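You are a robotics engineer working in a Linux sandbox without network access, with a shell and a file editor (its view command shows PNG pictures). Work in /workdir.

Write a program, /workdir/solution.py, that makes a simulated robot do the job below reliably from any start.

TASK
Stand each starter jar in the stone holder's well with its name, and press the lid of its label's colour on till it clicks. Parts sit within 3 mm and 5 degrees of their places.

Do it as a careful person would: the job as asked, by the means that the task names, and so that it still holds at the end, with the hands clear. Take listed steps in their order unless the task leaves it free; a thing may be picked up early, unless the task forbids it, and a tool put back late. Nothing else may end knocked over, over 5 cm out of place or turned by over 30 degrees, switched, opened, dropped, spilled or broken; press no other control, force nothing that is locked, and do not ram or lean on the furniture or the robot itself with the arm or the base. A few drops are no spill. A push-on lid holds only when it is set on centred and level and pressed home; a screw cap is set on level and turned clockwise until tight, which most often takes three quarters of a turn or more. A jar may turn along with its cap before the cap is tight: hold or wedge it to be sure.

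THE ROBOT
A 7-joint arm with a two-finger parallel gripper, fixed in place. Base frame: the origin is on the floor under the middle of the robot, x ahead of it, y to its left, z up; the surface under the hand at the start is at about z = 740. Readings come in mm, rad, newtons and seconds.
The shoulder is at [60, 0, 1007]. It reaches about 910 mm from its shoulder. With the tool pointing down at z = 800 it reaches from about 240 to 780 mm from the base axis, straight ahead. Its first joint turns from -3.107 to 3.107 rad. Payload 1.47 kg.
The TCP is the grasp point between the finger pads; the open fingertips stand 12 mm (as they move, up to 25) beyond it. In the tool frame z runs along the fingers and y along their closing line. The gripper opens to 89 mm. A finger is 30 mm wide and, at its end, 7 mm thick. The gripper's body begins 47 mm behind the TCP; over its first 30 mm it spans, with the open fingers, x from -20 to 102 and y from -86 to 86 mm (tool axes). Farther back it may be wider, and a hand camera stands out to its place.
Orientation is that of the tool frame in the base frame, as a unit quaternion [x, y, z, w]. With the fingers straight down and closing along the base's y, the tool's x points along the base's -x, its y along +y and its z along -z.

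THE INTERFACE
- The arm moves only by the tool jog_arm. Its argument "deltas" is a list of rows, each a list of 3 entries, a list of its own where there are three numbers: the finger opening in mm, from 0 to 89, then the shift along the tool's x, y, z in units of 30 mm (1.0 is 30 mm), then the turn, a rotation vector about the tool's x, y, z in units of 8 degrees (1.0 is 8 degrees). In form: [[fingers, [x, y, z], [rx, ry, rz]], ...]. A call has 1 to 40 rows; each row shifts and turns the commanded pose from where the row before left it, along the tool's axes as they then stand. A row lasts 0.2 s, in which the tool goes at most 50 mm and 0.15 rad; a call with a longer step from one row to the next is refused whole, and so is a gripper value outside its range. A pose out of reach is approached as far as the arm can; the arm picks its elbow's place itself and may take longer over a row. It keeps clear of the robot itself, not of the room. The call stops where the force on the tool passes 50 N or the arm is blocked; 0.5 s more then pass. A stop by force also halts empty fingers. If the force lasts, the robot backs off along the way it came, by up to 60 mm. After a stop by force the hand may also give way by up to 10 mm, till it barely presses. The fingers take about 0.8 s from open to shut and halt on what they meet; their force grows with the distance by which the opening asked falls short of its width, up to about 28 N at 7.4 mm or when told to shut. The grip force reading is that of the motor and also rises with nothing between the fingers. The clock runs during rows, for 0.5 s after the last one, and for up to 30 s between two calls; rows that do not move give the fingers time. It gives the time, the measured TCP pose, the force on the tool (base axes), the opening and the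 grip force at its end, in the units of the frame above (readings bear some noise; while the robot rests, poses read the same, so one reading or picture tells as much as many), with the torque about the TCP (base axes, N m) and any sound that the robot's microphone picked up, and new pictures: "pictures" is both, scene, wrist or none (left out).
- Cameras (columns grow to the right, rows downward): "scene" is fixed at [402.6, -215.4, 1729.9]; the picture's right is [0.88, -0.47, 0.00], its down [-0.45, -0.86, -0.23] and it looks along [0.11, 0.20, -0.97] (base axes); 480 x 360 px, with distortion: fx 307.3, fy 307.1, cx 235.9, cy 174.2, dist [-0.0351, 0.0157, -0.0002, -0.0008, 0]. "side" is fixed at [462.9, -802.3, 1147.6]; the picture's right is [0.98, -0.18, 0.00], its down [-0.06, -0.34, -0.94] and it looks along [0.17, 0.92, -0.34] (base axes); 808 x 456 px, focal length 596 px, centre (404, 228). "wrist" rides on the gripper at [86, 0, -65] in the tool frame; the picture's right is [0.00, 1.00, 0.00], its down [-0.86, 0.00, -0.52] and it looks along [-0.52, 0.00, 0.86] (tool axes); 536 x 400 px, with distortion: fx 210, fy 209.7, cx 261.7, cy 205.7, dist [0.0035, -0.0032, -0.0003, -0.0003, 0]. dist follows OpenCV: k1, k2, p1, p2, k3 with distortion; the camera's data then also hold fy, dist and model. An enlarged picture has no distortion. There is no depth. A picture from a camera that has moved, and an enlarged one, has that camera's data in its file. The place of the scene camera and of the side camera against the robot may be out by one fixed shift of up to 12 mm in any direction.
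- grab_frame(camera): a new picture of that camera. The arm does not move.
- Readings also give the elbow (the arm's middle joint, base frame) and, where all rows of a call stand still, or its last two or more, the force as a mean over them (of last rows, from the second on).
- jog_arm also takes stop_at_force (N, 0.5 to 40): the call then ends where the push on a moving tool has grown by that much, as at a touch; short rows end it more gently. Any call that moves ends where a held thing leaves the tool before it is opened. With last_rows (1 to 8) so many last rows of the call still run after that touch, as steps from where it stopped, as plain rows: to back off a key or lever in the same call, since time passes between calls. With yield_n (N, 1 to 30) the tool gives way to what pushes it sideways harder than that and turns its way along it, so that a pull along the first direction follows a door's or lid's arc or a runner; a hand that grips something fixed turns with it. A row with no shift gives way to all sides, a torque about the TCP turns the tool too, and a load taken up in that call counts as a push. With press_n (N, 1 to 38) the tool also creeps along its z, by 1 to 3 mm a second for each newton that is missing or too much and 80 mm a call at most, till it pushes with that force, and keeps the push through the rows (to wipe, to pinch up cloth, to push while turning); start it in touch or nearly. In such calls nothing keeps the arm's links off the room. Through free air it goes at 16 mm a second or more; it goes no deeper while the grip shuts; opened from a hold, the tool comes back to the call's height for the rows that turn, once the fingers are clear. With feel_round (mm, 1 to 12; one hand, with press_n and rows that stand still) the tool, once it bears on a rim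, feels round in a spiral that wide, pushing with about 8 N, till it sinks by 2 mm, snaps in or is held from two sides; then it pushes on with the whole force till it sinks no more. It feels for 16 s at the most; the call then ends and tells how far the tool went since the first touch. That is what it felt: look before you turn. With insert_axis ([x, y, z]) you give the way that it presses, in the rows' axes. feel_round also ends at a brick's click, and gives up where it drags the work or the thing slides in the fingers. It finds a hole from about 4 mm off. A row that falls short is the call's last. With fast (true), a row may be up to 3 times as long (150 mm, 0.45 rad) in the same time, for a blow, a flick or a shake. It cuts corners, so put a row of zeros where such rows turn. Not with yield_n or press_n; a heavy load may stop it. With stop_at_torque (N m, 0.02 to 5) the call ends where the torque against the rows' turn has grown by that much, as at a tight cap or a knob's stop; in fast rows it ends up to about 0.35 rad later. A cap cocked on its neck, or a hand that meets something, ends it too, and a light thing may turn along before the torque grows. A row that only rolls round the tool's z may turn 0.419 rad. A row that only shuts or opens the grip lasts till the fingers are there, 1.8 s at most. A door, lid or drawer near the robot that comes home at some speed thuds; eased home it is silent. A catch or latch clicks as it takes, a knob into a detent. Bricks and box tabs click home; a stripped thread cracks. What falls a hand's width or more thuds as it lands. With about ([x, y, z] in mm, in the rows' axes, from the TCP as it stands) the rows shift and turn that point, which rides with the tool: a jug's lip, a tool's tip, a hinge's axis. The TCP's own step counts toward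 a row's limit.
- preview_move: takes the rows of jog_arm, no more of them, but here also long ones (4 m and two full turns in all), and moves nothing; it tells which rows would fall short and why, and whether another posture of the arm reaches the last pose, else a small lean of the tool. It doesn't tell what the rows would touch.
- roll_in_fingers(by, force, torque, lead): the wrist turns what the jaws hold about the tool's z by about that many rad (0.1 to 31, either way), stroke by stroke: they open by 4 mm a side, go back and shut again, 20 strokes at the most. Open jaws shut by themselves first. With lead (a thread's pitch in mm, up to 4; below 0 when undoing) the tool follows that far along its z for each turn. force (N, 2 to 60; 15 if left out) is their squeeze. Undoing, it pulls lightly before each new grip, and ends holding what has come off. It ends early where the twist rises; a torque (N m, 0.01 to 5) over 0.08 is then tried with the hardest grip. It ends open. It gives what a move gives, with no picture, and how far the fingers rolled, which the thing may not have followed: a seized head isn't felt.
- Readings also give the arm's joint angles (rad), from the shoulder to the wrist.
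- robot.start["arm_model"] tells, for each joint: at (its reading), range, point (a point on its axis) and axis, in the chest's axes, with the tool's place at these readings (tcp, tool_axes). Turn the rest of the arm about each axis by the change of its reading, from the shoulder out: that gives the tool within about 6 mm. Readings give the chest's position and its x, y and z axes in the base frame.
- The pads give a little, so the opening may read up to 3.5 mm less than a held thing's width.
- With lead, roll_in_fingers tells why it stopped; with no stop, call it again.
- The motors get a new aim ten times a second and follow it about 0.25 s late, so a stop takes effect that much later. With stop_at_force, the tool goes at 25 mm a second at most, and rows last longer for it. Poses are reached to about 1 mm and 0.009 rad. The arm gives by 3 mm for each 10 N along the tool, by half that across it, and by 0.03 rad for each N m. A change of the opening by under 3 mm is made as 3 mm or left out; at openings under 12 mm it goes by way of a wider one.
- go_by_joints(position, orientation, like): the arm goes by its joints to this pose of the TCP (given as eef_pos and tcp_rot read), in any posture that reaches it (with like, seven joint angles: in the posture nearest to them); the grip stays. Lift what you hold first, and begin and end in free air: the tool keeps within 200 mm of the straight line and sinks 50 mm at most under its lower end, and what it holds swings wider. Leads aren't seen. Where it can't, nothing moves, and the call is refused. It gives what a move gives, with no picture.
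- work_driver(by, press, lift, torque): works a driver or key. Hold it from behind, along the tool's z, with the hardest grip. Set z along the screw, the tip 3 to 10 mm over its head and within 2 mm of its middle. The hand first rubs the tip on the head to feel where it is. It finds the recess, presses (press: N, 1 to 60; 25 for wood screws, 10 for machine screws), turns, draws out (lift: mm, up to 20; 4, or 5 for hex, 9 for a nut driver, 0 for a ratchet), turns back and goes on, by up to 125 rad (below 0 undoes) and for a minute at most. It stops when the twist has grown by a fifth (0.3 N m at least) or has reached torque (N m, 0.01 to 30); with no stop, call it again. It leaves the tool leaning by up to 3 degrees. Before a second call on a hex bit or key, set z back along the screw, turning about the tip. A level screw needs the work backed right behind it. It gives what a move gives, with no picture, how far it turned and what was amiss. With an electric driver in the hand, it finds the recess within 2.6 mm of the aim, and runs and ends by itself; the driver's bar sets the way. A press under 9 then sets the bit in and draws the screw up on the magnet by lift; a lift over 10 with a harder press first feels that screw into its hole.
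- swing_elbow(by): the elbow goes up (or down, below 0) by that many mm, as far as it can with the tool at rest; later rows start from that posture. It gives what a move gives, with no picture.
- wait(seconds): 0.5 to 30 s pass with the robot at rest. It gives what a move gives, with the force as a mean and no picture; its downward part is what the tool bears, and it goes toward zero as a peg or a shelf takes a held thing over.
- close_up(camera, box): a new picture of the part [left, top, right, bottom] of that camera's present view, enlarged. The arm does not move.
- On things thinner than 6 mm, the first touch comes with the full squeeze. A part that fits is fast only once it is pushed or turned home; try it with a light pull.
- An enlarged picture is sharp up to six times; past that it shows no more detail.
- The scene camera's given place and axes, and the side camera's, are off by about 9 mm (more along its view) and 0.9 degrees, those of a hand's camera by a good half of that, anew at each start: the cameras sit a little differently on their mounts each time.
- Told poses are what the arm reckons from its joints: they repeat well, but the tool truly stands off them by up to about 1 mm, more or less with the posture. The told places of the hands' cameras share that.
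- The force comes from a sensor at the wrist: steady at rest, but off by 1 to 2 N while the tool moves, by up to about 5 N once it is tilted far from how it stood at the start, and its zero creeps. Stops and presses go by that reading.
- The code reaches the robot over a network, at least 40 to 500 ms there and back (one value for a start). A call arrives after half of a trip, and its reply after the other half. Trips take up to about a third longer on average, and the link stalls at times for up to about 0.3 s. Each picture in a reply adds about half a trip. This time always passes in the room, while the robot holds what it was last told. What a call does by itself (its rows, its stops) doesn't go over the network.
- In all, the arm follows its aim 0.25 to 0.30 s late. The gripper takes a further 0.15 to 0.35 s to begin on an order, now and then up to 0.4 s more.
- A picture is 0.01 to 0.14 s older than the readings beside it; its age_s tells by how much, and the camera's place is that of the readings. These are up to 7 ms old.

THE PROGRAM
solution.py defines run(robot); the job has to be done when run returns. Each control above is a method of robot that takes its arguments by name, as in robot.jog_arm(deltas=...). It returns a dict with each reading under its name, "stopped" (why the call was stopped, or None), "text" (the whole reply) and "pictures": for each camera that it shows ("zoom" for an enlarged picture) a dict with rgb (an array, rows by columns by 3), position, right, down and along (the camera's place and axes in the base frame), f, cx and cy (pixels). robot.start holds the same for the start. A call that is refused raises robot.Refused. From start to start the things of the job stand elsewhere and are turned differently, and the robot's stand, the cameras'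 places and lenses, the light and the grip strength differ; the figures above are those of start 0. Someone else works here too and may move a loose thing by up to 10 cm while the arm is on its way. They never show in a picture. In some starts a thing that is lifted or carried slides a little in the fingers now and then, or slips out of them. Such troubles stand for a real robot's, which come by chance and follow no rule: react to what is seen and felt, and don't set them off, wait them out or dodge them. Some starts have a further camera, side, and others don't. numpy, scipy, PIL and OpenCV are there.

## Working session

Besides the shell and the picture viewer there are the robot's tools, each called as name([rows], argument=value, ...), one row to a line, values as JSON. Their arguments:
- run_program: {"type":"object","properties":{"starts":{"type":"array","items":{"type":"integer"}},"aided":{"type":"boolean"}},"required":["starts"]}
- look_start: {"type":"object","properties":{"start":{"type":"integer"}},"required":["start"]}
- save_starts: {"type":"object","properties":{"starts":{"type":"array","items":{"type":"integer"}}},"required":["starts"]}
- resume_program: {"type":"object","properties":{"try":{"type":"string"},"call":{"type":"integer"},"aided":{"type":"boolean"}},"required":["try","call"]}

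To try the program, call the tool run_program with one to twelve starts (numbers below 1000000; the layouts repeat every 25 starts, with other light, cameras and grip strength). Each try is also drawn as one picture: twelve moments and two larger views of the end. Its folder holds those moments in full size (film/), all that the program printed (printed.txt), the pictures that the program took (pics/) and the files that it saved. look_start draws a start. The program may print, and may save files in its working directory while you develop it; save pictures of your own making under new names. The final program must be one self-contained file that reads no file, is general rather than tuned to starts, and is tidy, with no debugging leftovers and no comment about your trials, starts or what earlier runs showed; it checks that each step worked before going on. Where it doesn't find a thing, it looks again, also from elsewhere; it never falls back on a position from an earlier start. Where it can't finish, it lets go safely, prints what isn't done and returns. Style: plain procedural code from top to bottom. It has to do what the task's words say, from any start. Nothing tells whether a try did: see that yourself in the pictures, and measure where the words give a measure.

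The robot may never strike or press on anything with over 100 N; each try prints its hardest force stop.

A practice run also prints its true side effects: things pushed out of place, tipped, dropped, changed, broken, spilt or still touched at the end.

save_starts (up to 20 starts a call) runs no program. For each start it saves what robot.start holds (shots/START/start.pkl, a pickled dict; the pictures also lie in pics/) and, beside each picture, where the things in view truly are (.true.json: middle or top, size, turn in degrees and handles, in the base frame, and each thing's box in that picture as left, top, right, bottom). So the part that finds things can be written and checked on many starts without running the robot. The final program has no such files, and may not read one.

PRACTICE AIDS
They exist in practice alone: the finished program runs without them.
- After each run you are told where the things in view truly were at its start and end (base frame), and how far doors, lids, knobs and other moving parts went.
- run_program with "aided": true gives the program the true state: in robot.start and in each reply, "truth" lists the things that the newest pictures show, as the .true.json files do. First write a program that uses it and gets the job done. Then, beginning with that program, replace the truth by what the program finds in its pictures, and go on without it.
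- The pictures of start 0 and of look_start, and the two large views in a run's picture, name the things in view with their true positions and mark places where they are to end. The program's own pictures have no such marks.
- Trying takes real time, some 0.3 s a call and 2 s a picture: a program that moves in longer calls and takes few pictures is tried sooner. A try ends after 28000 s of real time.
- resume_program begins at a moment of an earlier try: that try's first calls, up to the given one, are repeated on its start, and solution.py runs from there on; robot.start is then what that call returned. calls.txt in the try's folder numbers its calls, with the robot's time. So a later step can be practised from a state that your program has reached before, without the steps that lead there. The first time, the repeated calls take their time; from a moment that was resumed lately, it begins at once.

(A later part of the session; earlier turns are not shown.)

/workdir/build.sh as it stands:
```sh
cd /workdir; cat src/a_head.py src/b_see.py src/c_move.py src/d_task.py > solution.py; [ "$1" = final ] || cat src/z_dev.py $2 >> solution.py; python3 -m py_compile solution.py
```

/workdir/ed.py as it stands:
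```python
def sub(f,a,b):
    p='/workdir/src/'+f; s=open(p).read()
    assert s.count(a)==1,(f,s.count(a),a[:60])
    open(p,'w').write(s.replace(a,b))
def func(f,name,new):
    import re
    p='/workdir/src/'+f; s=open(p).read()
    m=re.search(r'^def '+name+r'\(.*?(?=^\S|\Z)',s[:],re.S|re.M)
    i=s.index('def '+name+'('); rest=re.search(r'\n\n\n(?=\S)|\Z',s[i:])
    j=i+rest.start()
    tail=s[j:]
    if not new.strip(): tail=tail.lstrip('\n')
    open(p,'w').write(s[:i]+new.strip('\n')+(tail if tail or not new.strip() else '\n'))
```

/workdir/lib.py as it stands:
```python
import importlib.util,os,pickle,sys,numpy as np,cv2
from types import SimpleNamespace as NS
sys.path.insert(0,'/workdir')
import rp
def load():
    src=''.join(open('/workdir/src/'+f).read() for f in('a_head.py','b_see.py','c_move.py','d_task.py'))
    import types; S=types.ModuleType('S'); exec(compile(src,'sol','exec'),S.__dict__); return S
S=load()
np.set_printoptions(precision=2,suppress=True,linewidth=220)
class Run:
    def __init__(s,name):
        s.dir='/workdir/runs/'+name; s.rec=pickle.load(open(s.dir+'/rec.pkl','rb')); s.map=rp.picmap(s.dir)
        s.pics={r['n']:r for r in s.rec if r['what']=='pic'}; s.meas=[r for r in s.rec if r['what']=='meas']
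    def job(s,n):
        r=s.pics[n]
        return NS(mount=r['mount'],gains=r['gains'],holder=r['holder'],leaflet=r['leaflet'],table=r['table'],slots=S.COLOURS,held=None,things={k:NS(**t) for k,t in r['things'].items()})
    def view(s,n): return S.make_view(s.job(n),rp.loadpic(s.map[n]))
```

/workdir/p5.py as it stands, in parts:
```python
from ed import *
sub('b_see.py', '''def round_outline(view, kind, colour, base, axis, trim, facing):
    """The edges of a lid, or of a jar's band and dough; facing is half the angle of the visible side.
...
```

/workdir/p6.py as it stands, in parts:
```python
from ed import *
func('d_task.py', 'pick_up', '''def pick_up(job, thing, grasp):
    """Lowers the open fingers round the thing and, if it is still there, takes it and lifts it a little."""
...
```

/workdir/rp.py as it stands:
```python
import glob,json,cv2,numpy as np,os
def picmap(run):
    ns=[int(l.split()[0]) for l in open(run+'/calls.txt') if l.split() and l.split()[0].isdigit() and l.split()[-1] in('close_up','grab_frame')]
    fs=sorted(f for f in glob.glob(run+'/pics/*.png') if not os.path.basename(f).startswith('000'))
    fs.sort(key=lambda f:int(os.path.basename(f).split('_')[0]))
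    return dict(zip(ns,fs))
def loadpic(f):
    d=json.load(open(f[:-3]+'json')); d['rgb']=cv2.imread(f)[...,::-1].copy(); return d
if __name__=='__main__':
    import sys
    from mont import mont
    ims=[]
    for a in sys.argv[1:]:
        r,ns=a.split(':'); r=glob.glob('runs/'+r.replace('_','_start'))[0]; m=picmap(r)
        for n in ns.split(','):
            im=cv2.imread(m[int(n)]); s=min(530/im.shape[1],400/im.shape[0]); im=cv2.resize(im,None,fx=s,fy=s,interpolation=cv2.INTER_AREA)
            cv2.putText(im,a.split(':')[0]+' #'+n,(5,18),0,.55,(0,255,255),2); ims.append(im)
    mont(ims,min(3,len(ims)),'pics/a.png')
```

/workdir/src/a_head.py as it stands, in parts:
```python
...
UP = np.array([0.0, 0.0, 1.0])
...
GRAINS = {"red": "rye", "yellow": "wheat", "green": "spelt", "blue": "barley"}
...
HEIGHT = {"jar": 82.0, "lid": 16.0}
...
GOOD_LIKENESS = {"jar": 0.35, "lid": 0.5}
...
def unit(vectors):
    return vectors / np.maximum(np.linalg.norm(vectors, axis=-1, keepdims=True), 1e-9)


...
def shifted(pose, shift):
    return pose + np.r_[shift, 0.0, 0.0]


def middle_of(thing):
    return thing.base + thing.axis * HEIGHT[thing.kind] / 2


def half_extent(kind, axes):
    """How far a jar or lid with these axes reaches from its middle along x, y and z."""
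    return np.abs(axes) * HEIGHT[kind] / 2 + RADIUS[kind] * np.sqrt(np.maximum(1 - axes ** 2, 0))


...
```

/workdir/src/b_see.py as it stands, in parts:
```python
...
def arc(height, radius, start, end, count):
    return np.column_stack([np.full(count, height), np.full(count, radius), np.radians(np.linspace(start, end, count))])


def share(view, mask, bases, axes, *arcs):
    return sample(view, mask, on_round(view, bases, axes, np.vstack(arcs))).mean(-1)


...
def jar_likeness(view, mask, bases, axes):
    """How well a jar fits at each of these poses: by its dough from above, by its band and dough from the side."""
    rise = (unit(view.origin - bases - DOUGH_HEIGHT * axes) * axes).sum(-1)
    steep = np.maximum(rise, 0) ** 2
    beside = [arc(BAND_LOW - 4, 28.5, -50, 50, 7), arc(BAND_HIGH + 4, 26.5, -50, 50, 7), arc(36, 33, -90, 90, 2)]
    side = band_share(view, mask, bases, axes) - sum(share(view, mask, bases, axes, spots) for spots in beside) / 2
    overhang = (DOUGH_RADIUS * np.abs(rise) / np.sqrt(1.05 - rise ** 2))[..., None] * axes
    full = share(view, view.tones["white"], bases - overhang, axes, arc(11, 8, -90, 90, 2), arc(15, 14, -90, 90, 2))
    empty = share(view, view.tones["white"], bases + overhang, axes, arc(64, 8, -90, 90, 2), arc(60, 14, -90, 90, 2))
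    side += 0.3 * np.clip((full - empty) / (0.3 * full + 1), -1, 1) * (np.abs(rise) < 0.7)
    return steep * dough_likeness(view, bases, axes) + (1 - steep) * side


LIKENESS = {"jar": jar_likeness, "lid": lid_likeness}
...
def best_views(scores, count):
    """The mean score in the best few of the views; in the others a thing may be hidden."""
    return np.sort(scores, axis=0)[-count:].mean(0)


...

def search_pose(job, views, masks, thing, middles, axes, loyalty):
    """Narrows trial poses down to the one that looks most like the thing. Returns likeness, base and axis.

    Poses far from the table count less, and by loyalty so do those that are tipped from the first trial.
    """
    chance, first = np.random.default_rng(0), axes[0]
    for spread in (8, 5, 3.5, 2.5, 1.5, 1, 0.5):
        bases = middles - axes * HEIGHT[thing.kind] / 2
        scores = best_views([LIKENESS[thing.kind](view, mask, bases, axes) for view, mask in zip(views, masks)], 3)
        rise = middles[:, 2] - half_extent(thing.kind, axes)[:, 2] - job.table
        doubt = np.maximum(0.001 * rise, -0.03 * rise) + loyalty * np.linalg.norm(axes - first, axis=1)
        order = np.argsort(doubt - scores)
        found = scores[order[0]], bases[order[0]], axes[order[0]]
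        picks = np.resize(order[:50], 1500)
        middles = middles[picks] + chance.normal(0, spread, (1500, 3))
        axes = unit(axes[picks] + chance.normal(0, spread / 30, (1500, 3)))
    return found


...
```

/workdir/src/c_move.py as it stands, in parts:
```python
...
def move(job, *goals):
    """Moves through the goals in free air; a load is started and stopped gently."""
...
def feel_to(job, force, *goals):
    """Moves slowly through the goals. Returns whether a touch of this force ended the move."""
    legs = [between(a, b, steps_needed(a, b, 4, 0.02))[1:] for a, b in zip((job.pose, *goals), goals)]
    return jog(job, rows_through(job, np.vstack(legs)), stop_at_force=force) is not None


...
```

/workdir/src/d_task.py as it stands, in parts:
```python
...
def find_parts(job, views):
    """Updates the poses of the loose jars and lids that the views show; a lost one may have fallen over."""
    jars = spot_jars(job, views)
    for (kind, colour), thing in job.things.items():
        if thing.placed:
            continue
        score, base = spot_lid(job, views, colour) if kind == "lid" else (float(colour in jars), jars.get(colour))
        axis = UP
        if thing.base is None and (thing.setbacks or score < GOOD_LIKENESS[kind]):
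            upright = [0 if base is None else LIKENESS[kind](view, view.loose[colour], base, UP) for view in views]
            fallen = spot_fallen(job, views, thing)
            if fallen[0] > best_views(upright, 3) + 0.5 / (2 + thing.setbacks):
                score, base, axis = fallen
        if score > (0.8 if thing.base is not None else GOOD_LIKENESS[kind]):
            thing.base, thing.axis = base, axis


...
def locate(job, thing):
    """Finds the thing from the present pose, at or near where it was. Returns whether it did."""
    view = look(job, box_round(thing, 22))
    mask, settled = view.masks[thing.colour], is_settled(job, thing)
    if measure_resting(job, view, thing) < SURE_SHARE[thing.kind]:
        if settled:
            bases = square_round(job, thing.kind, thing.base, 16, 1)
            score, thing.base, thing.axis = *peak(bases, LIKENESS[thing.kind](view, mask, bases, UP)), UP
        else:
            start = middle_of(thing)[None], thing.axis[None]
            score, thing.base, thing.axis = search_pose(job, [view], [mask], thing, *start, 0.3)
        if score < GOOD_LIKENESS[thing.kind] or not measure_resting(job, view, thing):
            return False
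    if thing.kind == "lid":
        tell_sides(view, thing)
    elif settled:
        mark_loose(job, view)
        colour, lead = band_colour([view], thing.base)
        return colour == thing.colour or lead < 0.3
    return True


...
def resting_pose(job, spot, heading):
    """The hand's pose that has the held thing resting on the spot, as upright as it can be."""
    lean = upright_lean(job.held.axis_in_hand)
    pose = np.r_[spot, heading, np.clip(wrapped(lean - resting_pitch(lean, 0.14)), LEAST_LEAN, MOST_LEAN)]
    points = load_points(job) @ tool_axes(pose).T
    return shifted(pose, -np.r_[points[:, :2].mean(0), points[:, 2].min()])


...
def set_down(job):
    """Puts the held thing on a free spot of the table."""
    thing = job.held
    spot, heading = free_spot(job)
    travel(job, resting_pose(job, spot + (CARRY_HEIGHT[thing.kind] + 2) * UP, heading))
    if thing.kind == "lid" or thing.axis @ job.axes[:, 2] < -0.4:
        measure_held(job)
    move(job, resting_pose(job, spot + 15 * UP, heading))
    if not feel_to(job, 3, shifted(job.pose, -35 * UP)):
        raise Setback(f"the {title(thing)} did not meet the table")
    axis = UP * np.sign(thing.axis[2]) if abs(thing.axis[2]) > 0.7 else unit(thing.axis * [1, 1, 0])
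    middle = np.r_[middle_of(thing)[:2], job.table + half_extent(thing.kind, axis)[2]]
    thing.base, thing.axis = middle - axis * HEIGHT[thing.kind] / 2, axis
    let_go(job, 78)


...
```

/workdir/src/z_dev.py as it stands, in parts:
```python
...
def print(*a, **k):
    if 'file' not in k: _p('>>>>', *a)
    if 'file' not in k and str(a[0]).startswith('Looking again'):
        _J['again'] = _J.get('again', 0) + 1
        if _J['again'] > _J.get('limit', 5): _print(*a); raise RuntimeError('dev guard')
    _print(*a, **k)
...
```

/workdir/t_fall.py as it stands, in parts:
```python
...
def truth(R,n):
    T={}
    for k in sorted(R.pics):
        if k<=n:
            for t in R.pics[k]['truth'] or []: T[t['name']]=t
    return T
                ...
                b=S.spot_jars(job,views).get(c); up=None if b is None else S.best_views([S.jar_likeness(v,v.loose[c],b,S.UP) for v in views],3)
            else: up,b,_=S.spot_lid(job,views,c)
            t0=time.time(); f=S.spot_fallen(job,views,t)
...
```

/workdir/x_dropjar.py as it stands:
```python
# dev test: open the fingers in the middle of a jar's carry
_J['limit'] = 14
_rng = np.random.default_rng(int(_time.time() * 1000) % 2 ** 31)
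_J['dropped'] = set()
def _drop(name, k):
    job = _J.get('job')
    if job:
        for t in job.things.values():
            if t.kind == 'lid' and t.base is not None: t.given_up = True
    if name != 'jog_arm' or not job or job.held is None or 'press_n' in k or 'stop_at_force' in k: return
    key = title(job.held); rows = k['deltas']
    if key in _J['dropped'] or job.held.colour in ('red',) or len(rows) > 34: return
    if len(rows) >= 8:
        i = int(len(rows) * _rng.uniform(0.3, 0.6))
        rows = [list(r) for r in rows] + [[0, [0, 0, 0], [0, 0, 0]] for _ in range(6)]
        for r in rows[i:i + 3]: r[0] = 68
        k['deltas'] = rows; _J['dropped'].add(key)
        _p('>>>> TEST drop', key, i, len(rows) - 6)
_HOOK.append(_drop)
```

```bash
cd /workdir && for s in 6 0 7; do echo == $s; n=$(grep -n "spot_fallen" runs/017_start$s/dev.txt | head -1| cut -d: -f1); sed -n "$n,+45p" runs/017_start$s/dev.txt | grep -v "spot_lid\|find_route\|spot_leaf\|w88.9\|w89.0\|spot_jars\|w88.8" | cut -c1-180 | head -22; done
```

```text
== 6
   spot_fallen wheat jar 1.27 [580.6 -93.4 774.1] [-56.8   5.9  -4.7] err[0.9 1.8 3.8] tt90 
   choose_grasp wheat jar rank2 [521.1 -87.3 769.2  -5.9   0. ] 78.0 
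#55 t110.7 jog8 p[520.9, -86.9, 849.2] F[-0.1, -0.2, 0.1] w78.1 q[-0.1  0.2 -0.1  2.2  0.   0.8 -0.1] 
   locate True 
   choose_grasp wheat jar rank2 [519.  -87.3 785.2  -4.6   0. ] 78.0 
#57 t112.5 jog1 p[518.8, -87.1, 864.9] F[-0.1, 0.1, -0.2] w78.1 q[-0.1  0.1 -0.1  2.2  0.   0.8 -0.1] 
   locate True 
#59 t113.8 jog1 p[518.7, -87.1, 864.7] F[0.0, 0.0, -0.1] w78.1 q[-0.1  0.1 -0.1  2.2  0.   0.8 -0.1] 
#60 t118.5 jog20 stop5 p[518.5, -87.8, 787.2] F[0.0, 0.0, 0.1] w78.1 q[-0.1  0.3 -0.1  2.3  0.1  0.6 -0.2] 
#62 t120.0 jog2 p[518.4, -87.9, 787.3] F[-0.04, -0.02, 0.16] w78.1 q[-0.1  0.3 -0.1  2.3  0.1  0.6 -0.2] 
#63 t121.5 jog4 p[518.2, -87.9, 847.0] F[0.0, -0.1, -0.2] w78.1 q[-0.1  0.2 -0.1  2.2  0.   0.8 -0.1] 
>>>> Looking again: the fingers did not get round the wheat jar.
   choose_grasp wheat jar rank2 [518.9 -87.3 785.9  -4.1   0. ] 78.0 
#76 t143.1 jog7 p[519.9, -86.3, 866.0] F[0.1, -0.3, 0.3] w78.1 q[-0.   0.1 -0.1  2.2  0.   0.8 -0.1] 
   locate True 
#78 t144.4 jog1 p[518.5, -87.7, 866.0] F[0.0, 0.0, 0.1] w78.1 q[-0.   0.1 -0.1  2.2  0.   0.8 -0.1] 
#79 t149.5 jog22 stop5 p[517.9, -87.8, 781.4] F[0.0, -0.2, 0.2] w78.1 q[-0.1  0.3 -0.1  2.3  0.1  0.6 -0.2] 
#81 t151.0 jog2 p[518.0, -87.8, 781.7] F[-0.08, -0.2, 0.2] w78.1 q[-0.1  0.3 -0.1  2.3  0.1  0.6 -0.2] 
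#82 t152.5 jog4 p[517.7, -87.7, 841.8] F[0.0, -0.3, 0.1] w78.1 q[-0.1  0.2 -0.1  2.2  0.   0.8 -0.1] 
>>>> Looking again: the fingers did not get round the wheat jar.
== 0
   spot_fallen wheat jar 1.28 [ 619.6 -206.5  775.7] [-56.2  -9.3  -5.8] err[ 0.3 -0.2  4.5] tt90 
   choose_grasp wheat jar rank2 [ 560.7 -216.3  769.6    9.4    0. ] 78.0 
#59 t119.8 jog8 p[561.4, -215.2, 849.5] F[0.1, 0.0, 0.4] w77.5 q[-0.2  0.4 -0.2  1.9  0.1  0.9 -0.7] 
   locate True 
   choose_grasp wheat jar rank2 [ 557.4 -215.1  786.1    7.4    0. ] 78.0 
#61 t121.5 jog1 p[556.3, -215.1, 865.7] F[-0.3, 0.3, 0.2] w77.5 q[-0.2  0.4 -0.3  1.9  0.1  0.9 -0.6] 
   locate True 
#63 t123.0 jog1 p[558.3, -214.9, 866.1] F[0.0, 0.3, 0.3] w77.5 q[-0.2  0.4 -0.3  1.9  0.1  0.9 -0.6] 
#64 t128.0 jog21 stop5 p[555.8, -214.5, 784.0] F[-0.2, 0.1, 0.5] w77.5 q[-0.2  0.5 -0.2  1.9  0.2  0.7 -0.7] 
#66 t129.6 jog2 p[555.8, -214.6, 784.4] F[-0.18, 0.26, 0.51] w77.5 q[-0.2  0.5 -0.2  1.9  0.2  0.7 -0.7] 
#67 t131.2 jog4 p[556.2, -214.9, 844.7] F[0.0, 0.3, 0.4] w77.5 q[-0.2  0.4 -0.2  1.9  0.1  0.9 -0.6] 
>>>> Looking again: the fingers did not get round the wheat jar.
#68 t134.3 jog10 p[476.0, -238.5, 1059.0] F[-1.4, 0.6, -1.0] w88.4 q[-0.4 -0.4 -0.1  2.5 -0.2  0.4  0.1] 
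#69 t135.3 go_0 p[475.6, -239.5, 1058.9] F[-1.4, 0.8, -1.4] w88.4 q[-0.4 -0.4 -0.1  2.5 -0.1  0.4  0.1] 
#70 t136.5 jog1 p[475.9, -240.9, 1058.8] F[-1.4, 0.6, -1.2] w88.4 q[-0.4 -0.4 -0.1  2.5 -0.1  0.4  0.1] 
#72 t139.6 jog8 p[541.2, -0.8, 1058.3] F[-1.5, -0.4, -0.9] w88.4 q[-0.1 -0.4  0.1  2.5  0.   0.4 -0. ] 
#74 t142.8 jog8 p[475.8, 240.7, 1059.0] F[-1.2, -0.2, -0.4] w88.4 q[ 0.3 -0.4  0.2  2.5  0.2  0.4 -0.1] 
#76 t145.5 jog7 p[422.6, 169.4, 1028.9] F[-0.1, 0.2, 0.3] w88.4 q[ 0.3 -0.4  0.2  2.3  0.1  1.1 -0.1] 
#78 t149.3 jog11 p[423.4, -170.6, 1027.7] F[-0.4, 0.3, 0.1] w88.4 q[-0.2 -0.4 -0.2  2.3 -0.1  1.1  0.1] 
   choose_grasp wheat jar rank0 [ 556.5 -215.6  798.8  -23.5    0. ] 78.0 
#80 t154.1 jog7 p[556.8, -214.3, 878.3] F[-0.2, 0.4, 0.3] w77.5 q[-0.2  0.3 -0.2  1.9  0.1  0.9 -0.1] 
   #81 meas wheat jar False [ 9 19 11] base[ 556.5 -215.6  738.8] hand[  0.7   1.7 140. ] ax[ 0.   0.  57.3] d54.57 err[-22.5  -2.6  12.8] tt90
== 7
   spot_fallen spelt jar 0.75 [297.6 306.6 763.1] [-23.1 -48.3  20.4] err[ -4.  -19.   10.7] tt90 
   choose_grasp spelt jar rank2 [273.4 256.  784.5  64.4   0. ] 78.0 
#70 t139.7 jog16 p[274.4, 256.4, 863.0] F[-0.2, -0.5, 0.0] w77.5 q[ 0.4 -0.3  0.5  2.7  0.2  0.8 -0.4] 
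   locate True 
   choose_grasp spelt jar rank2 [263.7 262.9 788.4  59.2   0. ] 78.0 
#72 t141.5 jog1 p[264.3, 263.2, 868.0] F[-0.4, -0.1, -0.2] w77.5 q[ 0.4 -0.4  0.5  2.7  0.2  0.8 -0.3] 
   locate True 
#74 t143.1 jog1 p[264.6, 263.7, 867.9] F[-0.4, -0.5, -0.2] w77.5 q[ 0.4 -0.4  0.5  2.7  0.2  0.8 -0.3] 
#75 t147.9 jog20 stop5 p[264.9, 263.9, 792.5] F[0.0, -0.2, 0.0] w77.5 q[ 0.3 -0.1  0.6  2.7  0.1  0.5 -0.2] 
#77 t150.4 jog2 p[265.0, 264.0, 792.8] F[-0.58, -0.74, 1.82] w54.1 q[ 0.3 -0.1  0.6  2.7  0.1  0.5 -0.2] 
#78 t151.3 jog1 p[263.9, 264.0, 801.6] F[-0.1, -0.3, -2.0] w54.1 q[ 0.3 -0.1  0.6  2.7  0.2  0.5 -0.2] 
   pick_up  
   choose_grasp spelt jar rank1 [373.  193.6 766.9 -96.  -30. ] 78.0 
   free_spot (array([375. , 212.5, 737.8]), np.float64(1.4660765716752369)) 
#79 t156.6 jog21 p[373.7, 192.9, 813.9] F[0.2, -0.3, -2.2] w54.1 q[ 0.4 -0.1  0.1  2.7  1.   0.5 -1.9] 
   #80 meas spelt jar False [20 33  0] base[380.4 253.1 814. ] hand[55.9  0.1 26.3] ax[ -6.3 -56.9  -0.2] d58.67 err[ -4.1 -20.6   9.8] tt65
   #80 meas spelt jar False [16 44 69] base[379.9 250.  783.6] hand[39.9  0.1 52.3] ax[ -6.3 -56.9  -0.2] d58.67 err[ -4.6 -23.8 -20.5] tt65
#81 t158.6 jog4 p[374.6, 193.8, 789.4] F[-6.2, -2.8, 22.5] w54.1 q[ 0.4 -0.   0.1  2.7  1.1  0.4 -2. ] 
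#82 t159.8 jog9 stop3 p[374.1, 193.7, 789.5] F[0.6, 0.3, 0.5] w53.6 q[ 0.4 -0.   0.1  2.7  1.1  0.4 -2. ] stopped in row 2: TOUCH
   .. #83 TRUTH spelt starter jar [380.0, 235.0, 779.0] -> [377.0, 234.0, 767.0] tilt 90
#83 t161.6 jog2 p[373.6, 193.4, 789.1] F[0.37, -0.15, 0.14] w78.0 q[ 0.4 -0.   0.1  2.7  1.1  0.4 -2. ] 
#84 t163.1 jog4 p[372.8, 192.8, 849.5] F[0.1, -0.2, -0.2] w78.0 q[ 0.3 -0.2  0.1  2.7  0.8  0.6 -1.7] 
```

```bash
cd /workdir && cat > /tmp/e.py <<'E'
from ed import *
func('b_see.py','search_pose','''
def come_to_rest(job, kind, middles, axes):
    """The middles and axes with which things of these poses would rest on the table, on an end or on their side."""
    axes = unit(axes * np.where(np.abs(axes[..., 2:]) > 0.7, UP, 1 - UP))
    return middles * (1 - UP) + (job.table + half_extent(kind, axes)) * UP, axes


def search_pose(job, views, masks, thing, middles, axes, loyalty):
    """Narrows trial poses down to the one that looks most like the thing. Returns likeness, base and axis.

    Poses that don't rest on the table count less, and by loyalty so do those that are tipped from the first trial.
    """
    chance, first = np.random.default_rng(0), axes[0].copy()
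    for spread in (8, 6, 4.5, 3.5, 2.5, 1.5, 1, 0.5):
        middles[1::2], axes[1::2] = come_to_rest(job, thing.kind, middles[1::2], axes[1::2])
        bases = middles - axes * HEIGHT[thing.kind] / 2
        scores = best_views([LIKENESS[thing.kind](view, mask, bases, axes) for view, mask in zip(views, masks)], 3)
        rise = middles[:, 2] - half_extent(thing.kind, axes)[:, 2] - job.table
        doubt = np.maximum(0.001 * rise, -0.03 * rise) + loyalty * np.linalg.norm(axes - first, axis=1)
        doubt[::2] += 0.15
        order = np.argsort(doubt - scores)
        found = scores[order[0]], bases[order[0]], axes[order[0]]
        picks = np.resize(order[:51], 1500)
        middles = middles[picks] + chance.normal(0, spread, (1500, 3))
        axes = unit(axes[picks] + chance.normal(0, spread / 30, (1500, 3)))
    return found
''')
sub('d_task.py','''    axis = UP * np.sign(thing.axis[2]) if abs(thing.axis[2]) > 0.7 else unit(thing.axis * [1, 1, 0])
    middle = np.r_[middle_of(thing)[:2], job.table + half_extent(thing.kind, axis)[2]]
    thing.base, thing.axis = middle - axis * HEIGHT[thing.kind] / 2, axis
''','''    middle, thing.axis = come_to_rest(job, thing.kind, middle_of(thing), thing.axis)
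    thing.base = middle - thing.axis * HEIGHT[thing.kind] / 2
''')
E
PYTHONPATH=. python3 /tmp/e.py; sed -i 's/else: up,b,_=S.spot_lid/else: up,b=S.spot_lid/' t_fall.py; python3 t_fall.py 017_start6 017_start0 017_start7 016_start0 016_start10 2>&1 | sed 's/array//g'
cat > t_loc.py <<'E'
from t_fall import *
for a in sys.argv[1:]:
    run,c,ns=a.split(':'); R=Run(run)
    for n in map(int,ns.split(',')):
        job=R.job(n); v=R.view(n); t=job.things['jar',c]; tr=truth(R,n)[S.GRAINS[c]+' starter jar']
        f=S.search_pose(job,[v],[v.masks[c]],t,S.middle_of(t)[None],t.axis[None].copy(),0.3)
        print(run,n,'before',(S.middle_of(t)-tr['centre']).round(),t.axis.round(2),'after %.2f'%f[0],(f[1]+41*f[2]-tr['centre']).round(),f[2].round(2),tr['tilt'],tr['yaw'])
E
python3 t_loc.py 017_start6:yellow:56,58,61,77 017_start0:yellow:60,62,65 017_start7:green:71,73,76; python3 rp.py 017_6:56,61 017_0:60,65 017_7:71,76
```

```text
017_start6 46 wheat jar [539.0, -91.0, 767.0] 90 | up None None | fallen 1.27 (([-0.,  2., -1.]), 90, ([-1. ,  0.2,  0. ])) 1.7s
017_start6 276 spelt jar [588.0, 43.0, 781.0] 0 | up 0.86 [ 0. -1. -1.] | fallen 0.91 (([ 0.,  1., -1.]), 0, ([0., 0., 1.])) 1.6s
017_start6 313 barley jar [874.0, 148.0, 781.0] 0 | up 0.6 [-3.  0. -1.] | fallen 0.65 (([ 0., -1., -1.]), 0, ([-0.,  0.,  1.])) 1.7s
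017_start0 50 wheat jar [579.0, -213.0, 767.0] 90 | up 0.7 [-22.  -2.  13.] | fallen 1.26 (([ 1., -2., -1.]), 90, ([-1. , -0.1, -0. ])) 1.7s
017_start0 134 wheat jar [553.0, -315.0, 767.0] 90 | up 0.65 [-21.   1.  13.] | fallen 1.23 (([-1., -1., -1.]), 90, ([-1. , -0.2,  0. ])) 1.7s
017_start0 270 barley jar [616.0, -27.0, 787.0] 20 | up 0.76 [ 1. -1. -7.] | fallen 0.83 (([ 1.,  2., -7.]), 0, ([0., 0., 1.])) 1.8s
017_start7 61 spelt jar [285.0, 291.0, 767.0] 90 | up None None | fallen 0.71 (([-0., -2., -2.]), 90, ([0.6, 0.8, 0. ])) 1.8s
017_start7 312 barley jar [747.0, 182.0, 781.0] 0 | up 0.62 [-1. -1. -2.] | fallen 0.62 (([-0., -2., -2.]), 0, ([-0., -0.,  1.])) 1.8s
016_start0 136 barley jar [740.0, -70.0, 799.0] 48 | up 0.41 [ 0. -1. 13.] | fallen 0.61 (([  3.,  19., -33.]), 90, ([ 0.9, -0.4, -0. ])) 1.8s
016_start0 300 red lid [539.0, 183.0, 748.0] 180 | up 1.0 [-1.  1. -1.] | fallen 1.00 (([-2.,  0., -1.]), 0, ([0., 0., 1.])) 0.8s
016_start10 161 spelt jar [680.0, -74.0, 813.0] 0 | up 0.62 [ 2.  2. -2.] | fallen 0.46 (([-14.,  18., -47.]), 90, ([-0.9,  0.5, -0. ])) 1.8s
016_start10 222 red lid [668.0, 10.0, 780.0] 180 | up 0.95 [ 0.  3. -2.] | fallen 0.73 (([  8.,  -9., -14.]), 90, ([ 0.3, -1. ,  0. ])) 0.8s
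016_start10 289 yellow lid [798.0, 8.0, 748.0] 0 | up 0.73 [ 3.  1. -2.] | fallen 0.56 (([ 4.,  1., -2.]), 0, ([-0., -0.,  1.])) 0.8s
017_start6 56 before [1. 2. 4.] [-0.99  0.1  -0.08] after 1.15 [-3.  3. 13.] [-0.91  0.09  0.4 ] 90 -95.0
017_start6 58 before [-2.  2. 11.] [-0.93  0.07  0.36] after 1.24 [-2.  2. 11.] [-0.96  0.02  0.29] 90 -95.0
017_start6 61 before [-2.  2. 12.] [-0.94  0.07  0.34] after 0.97 [ 1.  2. -2.] [-0.99  0.11 -0.05] 90 -95.0
017_start6 77 before [-2.  2. 12.] [-0.94  0.07  0.34] after 1.21 [-2.  2. 13.] [-0.94  0.06  0.35] 90 -95.0
017_start0 60 before [ 0. -0.  5.] [-0.98 -0.16 -0.1 ] after 0.70 [-1.  0. -1.] [-0.99 -0.16 -0.  ] 90 97.0
017_start0 62 before [-4.  0. 12.] [-0.92 -0.12  0.37] after 1.24 [-4.  0. 10.] [-0.94 -0.11  0.33] 90 97.0
017_start0 65 before [-4.  0. 11.] [-0.93 -0.11  0.34] after 1.00 [ 1.  0. -1.] [-0.99 -0.11 -0.06] 90 97.0
017_start7 71 before [ -4. -19.  11.] [-0.4  -0.84  0.36] after 0.97 [-12. -13.  14.] [-0.48 -0.76  0.44] 90 -35.0
017_start7 73 before [-13. -14.  13.] [-0.46 -0.77  0.44] after 1.00 [-13. -14.  15.] [-0.45 -0.74  0.5 ] 90 -35.0
017_start7 76 before [-11. -12.  17.] [-0.47 -0.77  0.43] after 0.88 [-10.  -6.   6.] [-0.65 -0.73  0.22] 90 -35.0
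```

View /workdir/pics/a.png

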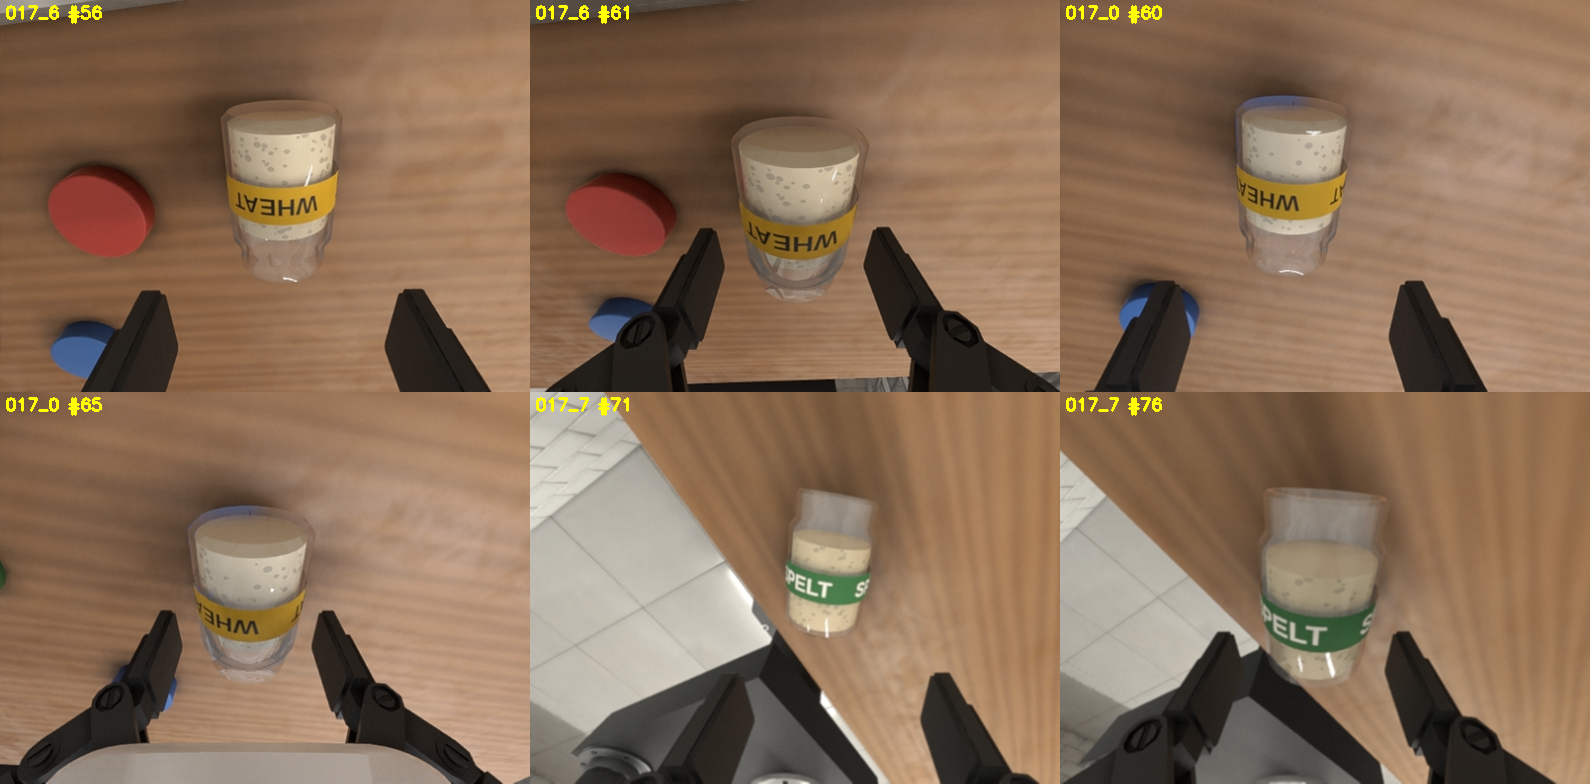

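```bash
cd /workdir && cat > /tmp/e.py <<'E'
from ed import *
sub('b_see.py','side += 0.3 * np.clip((full - empty) / (0.3 * full + 1), -1, 1) * (np.abs(rise) < 0.7)','side -= 0.4 * np.clip((empty - full) / (0.3 * empty + 1), 0, 1) * (rise < 0.75)')
func('b_see.py','search_pose','''
def search_pose(job, views, masks, thing, middles, axes, loyalty):
    """Narrows trial poses down to the one that looks most like the thing. Returns likeness, base and axis.

    Every second trial rests on the table. The others count less, and by loyalty so do those that are
    tipped from the first trial.
    """
    chance, first = np.random.default_rng(0), axes[0].copy()
    for spread in (8, 6, 4.5, 3.5, 2.5, 1.5, 1, 0.5):
        middles[1::2], axes[1::2] = come_to_rest(job, thing.kind, middles[1::2], axes[1::2])
        bases = middles - axes * HEIGHT[thing.kind] / 2
        scores = best_views([LIKENESS[thing.kind](view, mask, bases, axes) for view, mask in zip(views, masks)], 3)
        rise = middles[:, 2] - half_extent(thing.kind, axes)[:, 2] - job.table
        doubt = np.maximum(0.001 * rise, -0.03 * rise) + loyalty * np.linalg.norm(np.cross(axes, first), axis=1)
        doubt[::2] += 0.12
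        order = np.argsort(doubt - scores)
        found = scores[order[0]], bases[order[0]], axes[order[0]]
        picks = np.column_stack([np.resize(order[order % 2 == half][:40], 1200) for half in (0, 1)]).ravel()
        middles = middles[picks] + chance.normal(0, spread, (len(picks), 3))
        axes = unit(axes[picks] + chance.normal(0, spread / 30, (len(picks), 3)))
    return found
''')
sub('d_task.py','start = middle_of(thing)[None], thing.axis[None]','start = np.tile(middle_of(thing), (4, 1)), np.outer([1, 1, -1, -1], thing.axis)')
sub('d_task.py','if thing.base is None and (thing.setbacks or score < GOOD_LIKENESS[kind]):','if thing.setbacks or thing.base is None and score < GOOD_LIKENESS[kind]:')
sub('d_task.py','''    move(job, resting_pose(job, spot + 15 * UP, heading))
    if not feel_to(job, 3, shifted(job.pose, -35 * UP)):''','''    if not feel_to(job, 3, resting_pose(job, spot + 15 * UP, heading), resting_pose(job, spot - 20 * UP, heading)):''')
E
PYTHONPATH=. python3 /tmp/e.py; sed -i 's/S.middle_of(t)\[None\],t.axis\[None\].copy()/np.tile(S.middle_of(t),(4,1)),np.outer([1,1,-1,-1],t.axis)/' t_loc.py;  python3 t_fall.py 017_start6 017_start0 017_start7 016_start0 016_start10 016_start6 2>&1 | sed 's/array//g'; python3 t_loc.py 017_start6:yellow:56,58,61,77 017_start0:yellow:60,62,65 017_start7:green:71,73,76; grep -n "TRUTH barley\|>>>>" runs/017_start0/dev.txt | tail -5
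```

```text
017_start6 46 wheat jar [539.0, -91.0, 767.0] 90 | up None None | fallen 1.00 (([ 1., -1., -1.]), 90, ([-1.,  0., -0.])) 2.1s
017_start6 276 spelt jar [588.0, 43.0, 781.0] 0 | up 0.86 [ 0. -1. -1.] | fallen 0.91 (([ 0.,  1., -1.]), 0, ([-0., -0.,  1.])) 2.0s
017_start6 313 barley jar [874.0, 148.0, 781.0] 0 | up 0.51 [-3.  0. -1.] | fallen 0.56 (([ 0., -1., -1.]), 0, ([-0., -0.,  1.])) 2.0s
017_start0 50 wheat jar [579.0, -213.0, 767.0] 90 | up 0.7 [-22.  -2.  13.] | fallen 1.00 (([ 2., -2., -1.]), 90, ([-1. , -0.2,  0. ])) 2.0s
017_start0 134 wheat jar [553.0, -315.0, 767.0] 90 | up 0.62 [-21.   1.  13.] | fallen 1.00 (([-1.,  1., -1.]), 90, ([-1. , -0.3, -0. ])) 2.1s
017_start0 270 barley jar [616.0, -27.0, 787.0] 20 | up 0.76 [ 1. -1. -7.] | fallen 0.83 (([ 1.,  2., -7.]), 0, ([-0., -0.,  1.])) 2.0s
017_start7 61 spelt jar [285.0, 291.0, 767.0] 90 | up None None | fallen 0.55 (([-1., -1., -2.]), 90, ([ 0.5,  0.9, -0. ])) 2.1s
017_start7 312 barley jar [747.0, 182.0, 781.0] 0 | up 0.55 [-1. -1. -2.] | fallen 0.56 (([-0., -2., -2.]), 0, ([ 0., -0.,  1.])) 2.1s
016_start0 136 barley jar [740.0, -70.0, 799.0] 48 | up 0.34 [ 0. -1. 13.] | fallen 0.92 (([-0.,  1.,  1.]), 47, ([ 0.6, -0.4,  0.7])) 2.1s
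016_start0 300 red lid [539.0, 183.0, 748.0] 180 | up 1.0 [-1.  1. -1.] | fallen 1.00 (([-1., -1., -1.]), 0, ([ 0., -0.,  1.])) 1.0s
016_start10 161 spelt jar [680.0, -74.0, 813.0] 0 | up 0.62 [ 2.  2. -2.] | fallen 0.75 (([ 4., -0.,  0.]), 26, ([-0.4,  0.1,  0.9])) 2.1s
016_start10 222 red lid [668.0, 10.0, 780.0] 180 | up 0.95 [ 0.  3. -2.] | fallen 0.94 (([-3.,  0.,  1.]), 31, ([-0.4, -0.3,  0.9])) 1.0s
016_start10 289 yellow lid [798.0, 8.0, 748.0] 0 | up 0.73 [ 3.  1. -2.] | fallen 0.56 (([ 4.,  1., -2.]), 0, ([-0., -0.,  1.])) 0.9s
016_start6 48 wheat jar [544.0, -85.0, 767.0] 90 | up 0.3 [-20.  15.  13.] | fallen 1.00 (([ 2., -1., -1.]), 90, ([-1. , -0.1,  0. ])) 2.2s
017_start6 56 before [1. 2. 4.] [-0.99  0.1  -0.08] after 0.97 [13.  0. -1.] [ 1.  -0.1 -0. ] 90 -95.0
017_start6 58 before [-2.  2. 11.] [-0.93  0.07  0.36] after 0.98 [14.  0. -1.] [ 1.   -0.09 -0.  ] 90 -95.0
017_start6 61 before [-2.  2. 12.] [-0.94  0.07  0.34] after 0.70 [ 7. -1. -1.] [ 1.   -0.01 -0.  ] 90 -95.0
017_start6 77 before [-2.  2. 12.] [-0.94  0.07  0.34] after 0.98 [14. -0. -1.] [ 1.   -0.08 -0.  ] 90 -95.0
017_start0 60 before [ 0. -0.  5.] [-0.98 -0.16 -0.1 ] after 0.97 [ 9.  3. -1.] [0.99 0.17 0.  ] 90 97.0
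017_start0 62 before [-4.  0. 12.] [-0.92 -0.12  0.37] after 0.98 [13.  1. -1.] [0.99 0.13 0.  ] 90 97.0
017_start0 65 before [-4.  0. 11.] [-0.93 -0.11  0.34] after 0.80 [ 7.  1. -1.] [ 0.99  0.11 -0.  ] 90 97.0
017_start7 71 before [ -4. -19.  11.] [-0.4  -0.84  0.36] after 0.86 [ 0. -2. -2.] [ 0.51  0.86 -0.  ] 90 -35.0
017_start7 73 before [-13. -14.  13.] [-0.46 -0.77  0.44] after 0.86 [-0. -3. -2.] [ 0.51  0.86 -0.  ] 90 -35.0
017_start7 76 before [-11. -12.  17.] [-0.47 -0.77  0.43] after 0.79 [-10.  -8.  -2.] [-0.65 -0.76  0.  ] 90 -35.0
352:>>>> Looking again: the fingers did not get round the wheat jar.
378:>>>> Looking again: the wheat jar is not where it was.
434:>>>> TEST drop barley jar 12 28
439:>>>> Looking again: the barley jar slipped out of the fingers.
488:>>>> Not in place: red lid, yellow lid, green lid, blue lid, wheat jar.
```

```bash
cd /workdir && cat > /tmp/e.py <<'E'
from ed import *
sub('b_see.py','''share(view, view.tones["white"], bases - overhang, axes, arc(11, 8, -90, 90, 2), arc(15, 14, -90, 90, 2))''','''share(view, view.tones["white"], bases, axes, arc(10, 24, -35, 35, 4), arc(15, 24, -35, 35, 4))''')
sub('b_see.py','np.clip((empty - full) / (0.3 * empty + 1), 0, 1)','np.clip(4 - 3 * full / (empty + 1), 0, 1)')
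E
PYTHONPATH=. python3 /tmp/e.py; python3 t_fall.py 017_start6 017_start0 017_start7 016_start0 016_start10 016_start6 016_start2 2>&1 | sed 's/array//g' | grep jar; python3 t_loc.py 017_start6:yellow:56,58,61,77 017_start0:yellow:60,62,65 017_start7:green:71,73,76
```

```text
017_start6 46 wheat jar [539.0, -91.0, 767.0] 90 | up None None | fallen 1.00 (([ 0.,  3., -1.]), 90, ([-1. ,  0.1, -0. ])) 2.2s
017_start6 276 spelt jar [588.0, 43.0, 781.0] 0 | up 0.86 [ 0. -1. -1.] | fallen 0.91 (([ 0.,  1., -1.]), 0, ([-0., -0.,  1.])) 2.1s
017_start6 313 barley jar [874.0, 148.0, 781.0] 0 | up 0.43 [-3.  0. -1.] | fallen 0.52 (([ 0., -1., -1.]), 0, ([0., 0., 1.])) 2.1s
017_start0 50 wheat jar [579.0, -213.0, 767.0] 90 | up 0.7 [-22.  -2.  13.] | fallen 0.98 (([ 1., -2., -1.]), 90, ([-1. , -0.1,  0. ])) 2.1s
017_start0 134 wheat jar [553.0, -315.0, 767.0] 90 | up 0.62 [-21.   1.  13.] | fallen 1.00 (([ 1., -2., -1.]), 90, ([-0.9, -0.4, -0. ])) 2.1s
017_start0 270 barley jar [616.0, -27.0, 787.0] 20 | up 0.76 [ 1. -1. -7.] | fallen 0.83 (([ 1.,  2., -7.]), 0, ([-0., -0.,  1.])) 2.2s
017_start7 61 spelt jar [285.0, 291.0, 767.0] 90 | up None None | fallen 0.62 (([  3., -13.,  21.]), 40, ([ 0.6, -0.3,  0.8])) 2.1s
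017_start7 312 barley jar [747.0, 182.0, 781.0] 0 | up 0.55 [-1. -1. -2.] | fallen 0.56 (([-0., -2., -2.]), 0, ([ 0., -0.,  1.])) 2.1s
016_start0 136 barley jar [740.0, -70.0, 799.0] 48 | up 0.27 [ 0. -1. 13.] | fallen 0.80 (([-23.,  96.,   2.]), 38, ([-0.4, -0.5,  0.8])) 2.1s
016_start10 161 spelt jar [680.0, -74.0, 813.0] 0 | up 0.62 [ 2.  2. -2.] | fallen 0.75 (([ 5.,  0., -2.]), 26, ([-0.4,  0.1,  0.9])) 2.1s
016_start6 48 wheat jar [544.0, -85.0, 767.0] 90 | up 0.27 [-20.  15.  13.] | fallen 1.00 (([ 1., -3., -1.]), 90, ([-1. ,  0.1, -0. ])) 2.2s
016_start2 48 wheat jar [643.0, -256.0, 781.0] 0 | up 0.6 [-0. -1. -1.] | fallen 0.61 (([-0.,  1., -1.]), 0, ([0., 0., 1.])) 2.1s
016_start2 131 barley jar [764.0, 255.0, 781.0] 0 | up 0.47 [-4. -1. -1.] | fallen 0.51 (([-1., -0., -1.]), 0, ([-0., -0.,  1.])) 2.1s
017_start6 56 before [1. 2. 4.] [-0.99  0.1  -0.08] after 1.00 [ 1.  1. -1.] [-0.99  0.1  -0.  ] 90 -95.0
017_start6 58 before [-2.  2. 11.] [-0.93  0.07  0.36] after 1.00 [ 1. -0. -1.] [-1.    0.08 -0.  ] 90 -95.0
017_start6 61 before [-2.  2. 12.] [-0.94  0.07  0.34] after 0.97 [ 0.  1. -1.] [-1.    0.04 -0.  ] 90 -95.0
017_start6 77 before [-2.  2. 12.] [-0.94  0.07  0.34] after 1.00 [ 1.  3. -1.] [-1.    0.07  0.  ] 90 -95.0
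017_start0 60 before [ 0. -0.  5.] [-0.98 -0.16 -0.1 ] after 1.00 [-0. -1. -1.] [-0.98 -0.18 -0.  ] 90 97.0
017_start0 62 before [-4.  0. 12.] [-0.92 -0.12  0.37] after 1.00 [ 0. -2. -1.] [-0.99 -0.14 -0.  ] 90 97.0
017_start0 65 before [-4.  0. 11.] [-0.93 -0.11  0.34] after 0.91 [10.  2. -1.] [ 0.99  0.12 -0.  ] 90 97.0
017_start7 71 before [ -4. -19.  11.] [-0.4  -0.84  0.36] after 0.82 [-2. -1. -2.] [ 0.6  0.8 -0. ] 90 -35.0
017_start7 73 before [-13. -14.  13.] [-0.46 -0.77  0.44] after 0.86 [-3. -1. -2.] [0.58 0.81 0.  ] 90 -35.0
017_start7 76 before [-11. -12.  17.] [-0.47 -0.77  0.43] after 0.66 [-1. -1. -2.] [ 0.51  0.86 -0.  ] 90 -35.0
```

```bash
cd /workdir && cat > /tmp/e.py <<'E'
from ed import *
sub('b_see.py','np.clip(4 - 3 * full / (empty + 1), 0, 1)','np.clip(5 - 4 * full / (empty + 1), 0, 1)')
sub('b_see.py','''        doubt[::2] += 0.12
''','''        doubt[::2] += 0.12
        for other in job.things.values():
            if other is not thing and other.kind == thing.kind and other.base is not None:
                doubt += np.linalg.norm(middles - middle_of(other), axis=1) < 0.6 * HEIGHT[thing.kind]
''')
sub('b_see.py','''    Every second trial rests on the table. The others count less, and by loyalty so do those that are
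    tipped from the first trial.
''','''    Every second trial rests on the table. The others count less, as do those that lie in the place of
    another thing and, by loyalty, those that are tipped from the first trial.
''')
E
PYTHONPATH=. python3 /tmp/e.py; python3 t_fall.py 017_start0 017_start7 016_start0 016_start10 2>&1 | sed 's/array//g' | grep jar; python3 t_loc.py 017_start6:yellow:56,58 017_start0:yellow:60,62 017_start7:green:71,73
cat >> x_dropjar.py <<'E'
E
sh build.sh dev x_dropjar.py
```

```text
017_start0 50 wheat jar [579.0, -213.0, 767.0] 90 | up 0.7 [-22.  -2.  13.] | fallen 1.00 (([ 1., -4., -1.]), 90, ([-1. , -0.2, -0. ])) 2.2s
017_start0 134 wheat jar [553.0, -315.0, 767.0] 90 | up 0.62 [-21.   1.  13.] | fallen 1.00 (([ 1., -2., -1.]), 90, ([-0.9, -0.4, -0. ])) 2.2s
017_start0 270 barley jar [616.0, -27.0, 787.0] 20 | up 0.76 [ 1. -1. -7.] | fallen 0.83 (([ 1.,  2., -7.]), 0, ([-0., -0.,  1.])) 2.2s
017_start7 61 spelt jar [285.0, 291.0, 767.0] 90 | up None None | fallen 0.62 (([20., 15., 20.]), 38, ([ 0.4, -0.5,  0.8])) 2.2s
017_start7 312 barley jar [747.0, 182.0, 781.0] 0 | up 0.55 [-1. -1. -2.] | fallen 0.56 (([-0., -2., -2.]), 0, ([ 0., -0.,  1.])) 2.2s
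016_start0 136 barley jar [740.0, -70.0, 799.0] 48 | up 0.27 [ 0. -1. 13.] | fallen 0.80 (([-2., -1., -5.]), 56, ([ 0.7, -0.5,  0.6])) 2.2s
016_start10 161 spelt jar [680.0, -74.0, 813.0] 0 | up 0.62 [ 2.  2. -2.] | fallen 0.75 (([ 4., -1., -1.]), 26, ([-0.4,  0.2,  0.9])) 2.1s
017_start6 56 before [1. 2. 4.] [-0.99  0.1  -0.08] after 1.00 [ 2.  2. -1.] [-0.99  0.1   0.  ] 90 -95.0
017_start6 58 before [-2.  2. 11.] [-0.93  0.07  0.36] after 1.00 [-0.  1. -1.] [-1.    0.08 -0.  ] 90 -95.0
017_start0 60 before [ 0. -0.  5.] [-0.98 -0.16 -0.1 ] after 1.00 [-1.  0. -1.] [-0.99 -0.16 -0.  ] 90 97.0
017_start0 62 before [-4.  0. 12.] [-0.92 -0.12  0.37] after 1.00 [-2.  0. -1.] [-0.99 -0.13 -0.  ] 90 97.0
017_start7 71 before [ -4. -19.  11.] [-0.4  -0.84  0.36] after 0.84 [ 2. -2. -2.] [0.55 0.83 0.  ] 90 -35.0
017_start7 73 before [-13. -14.  13.] [-0.46 -0.77  0.44] after 0.86 [-3. -1. -2.] [0.6 0.8 0. ] 90 -35.0
```

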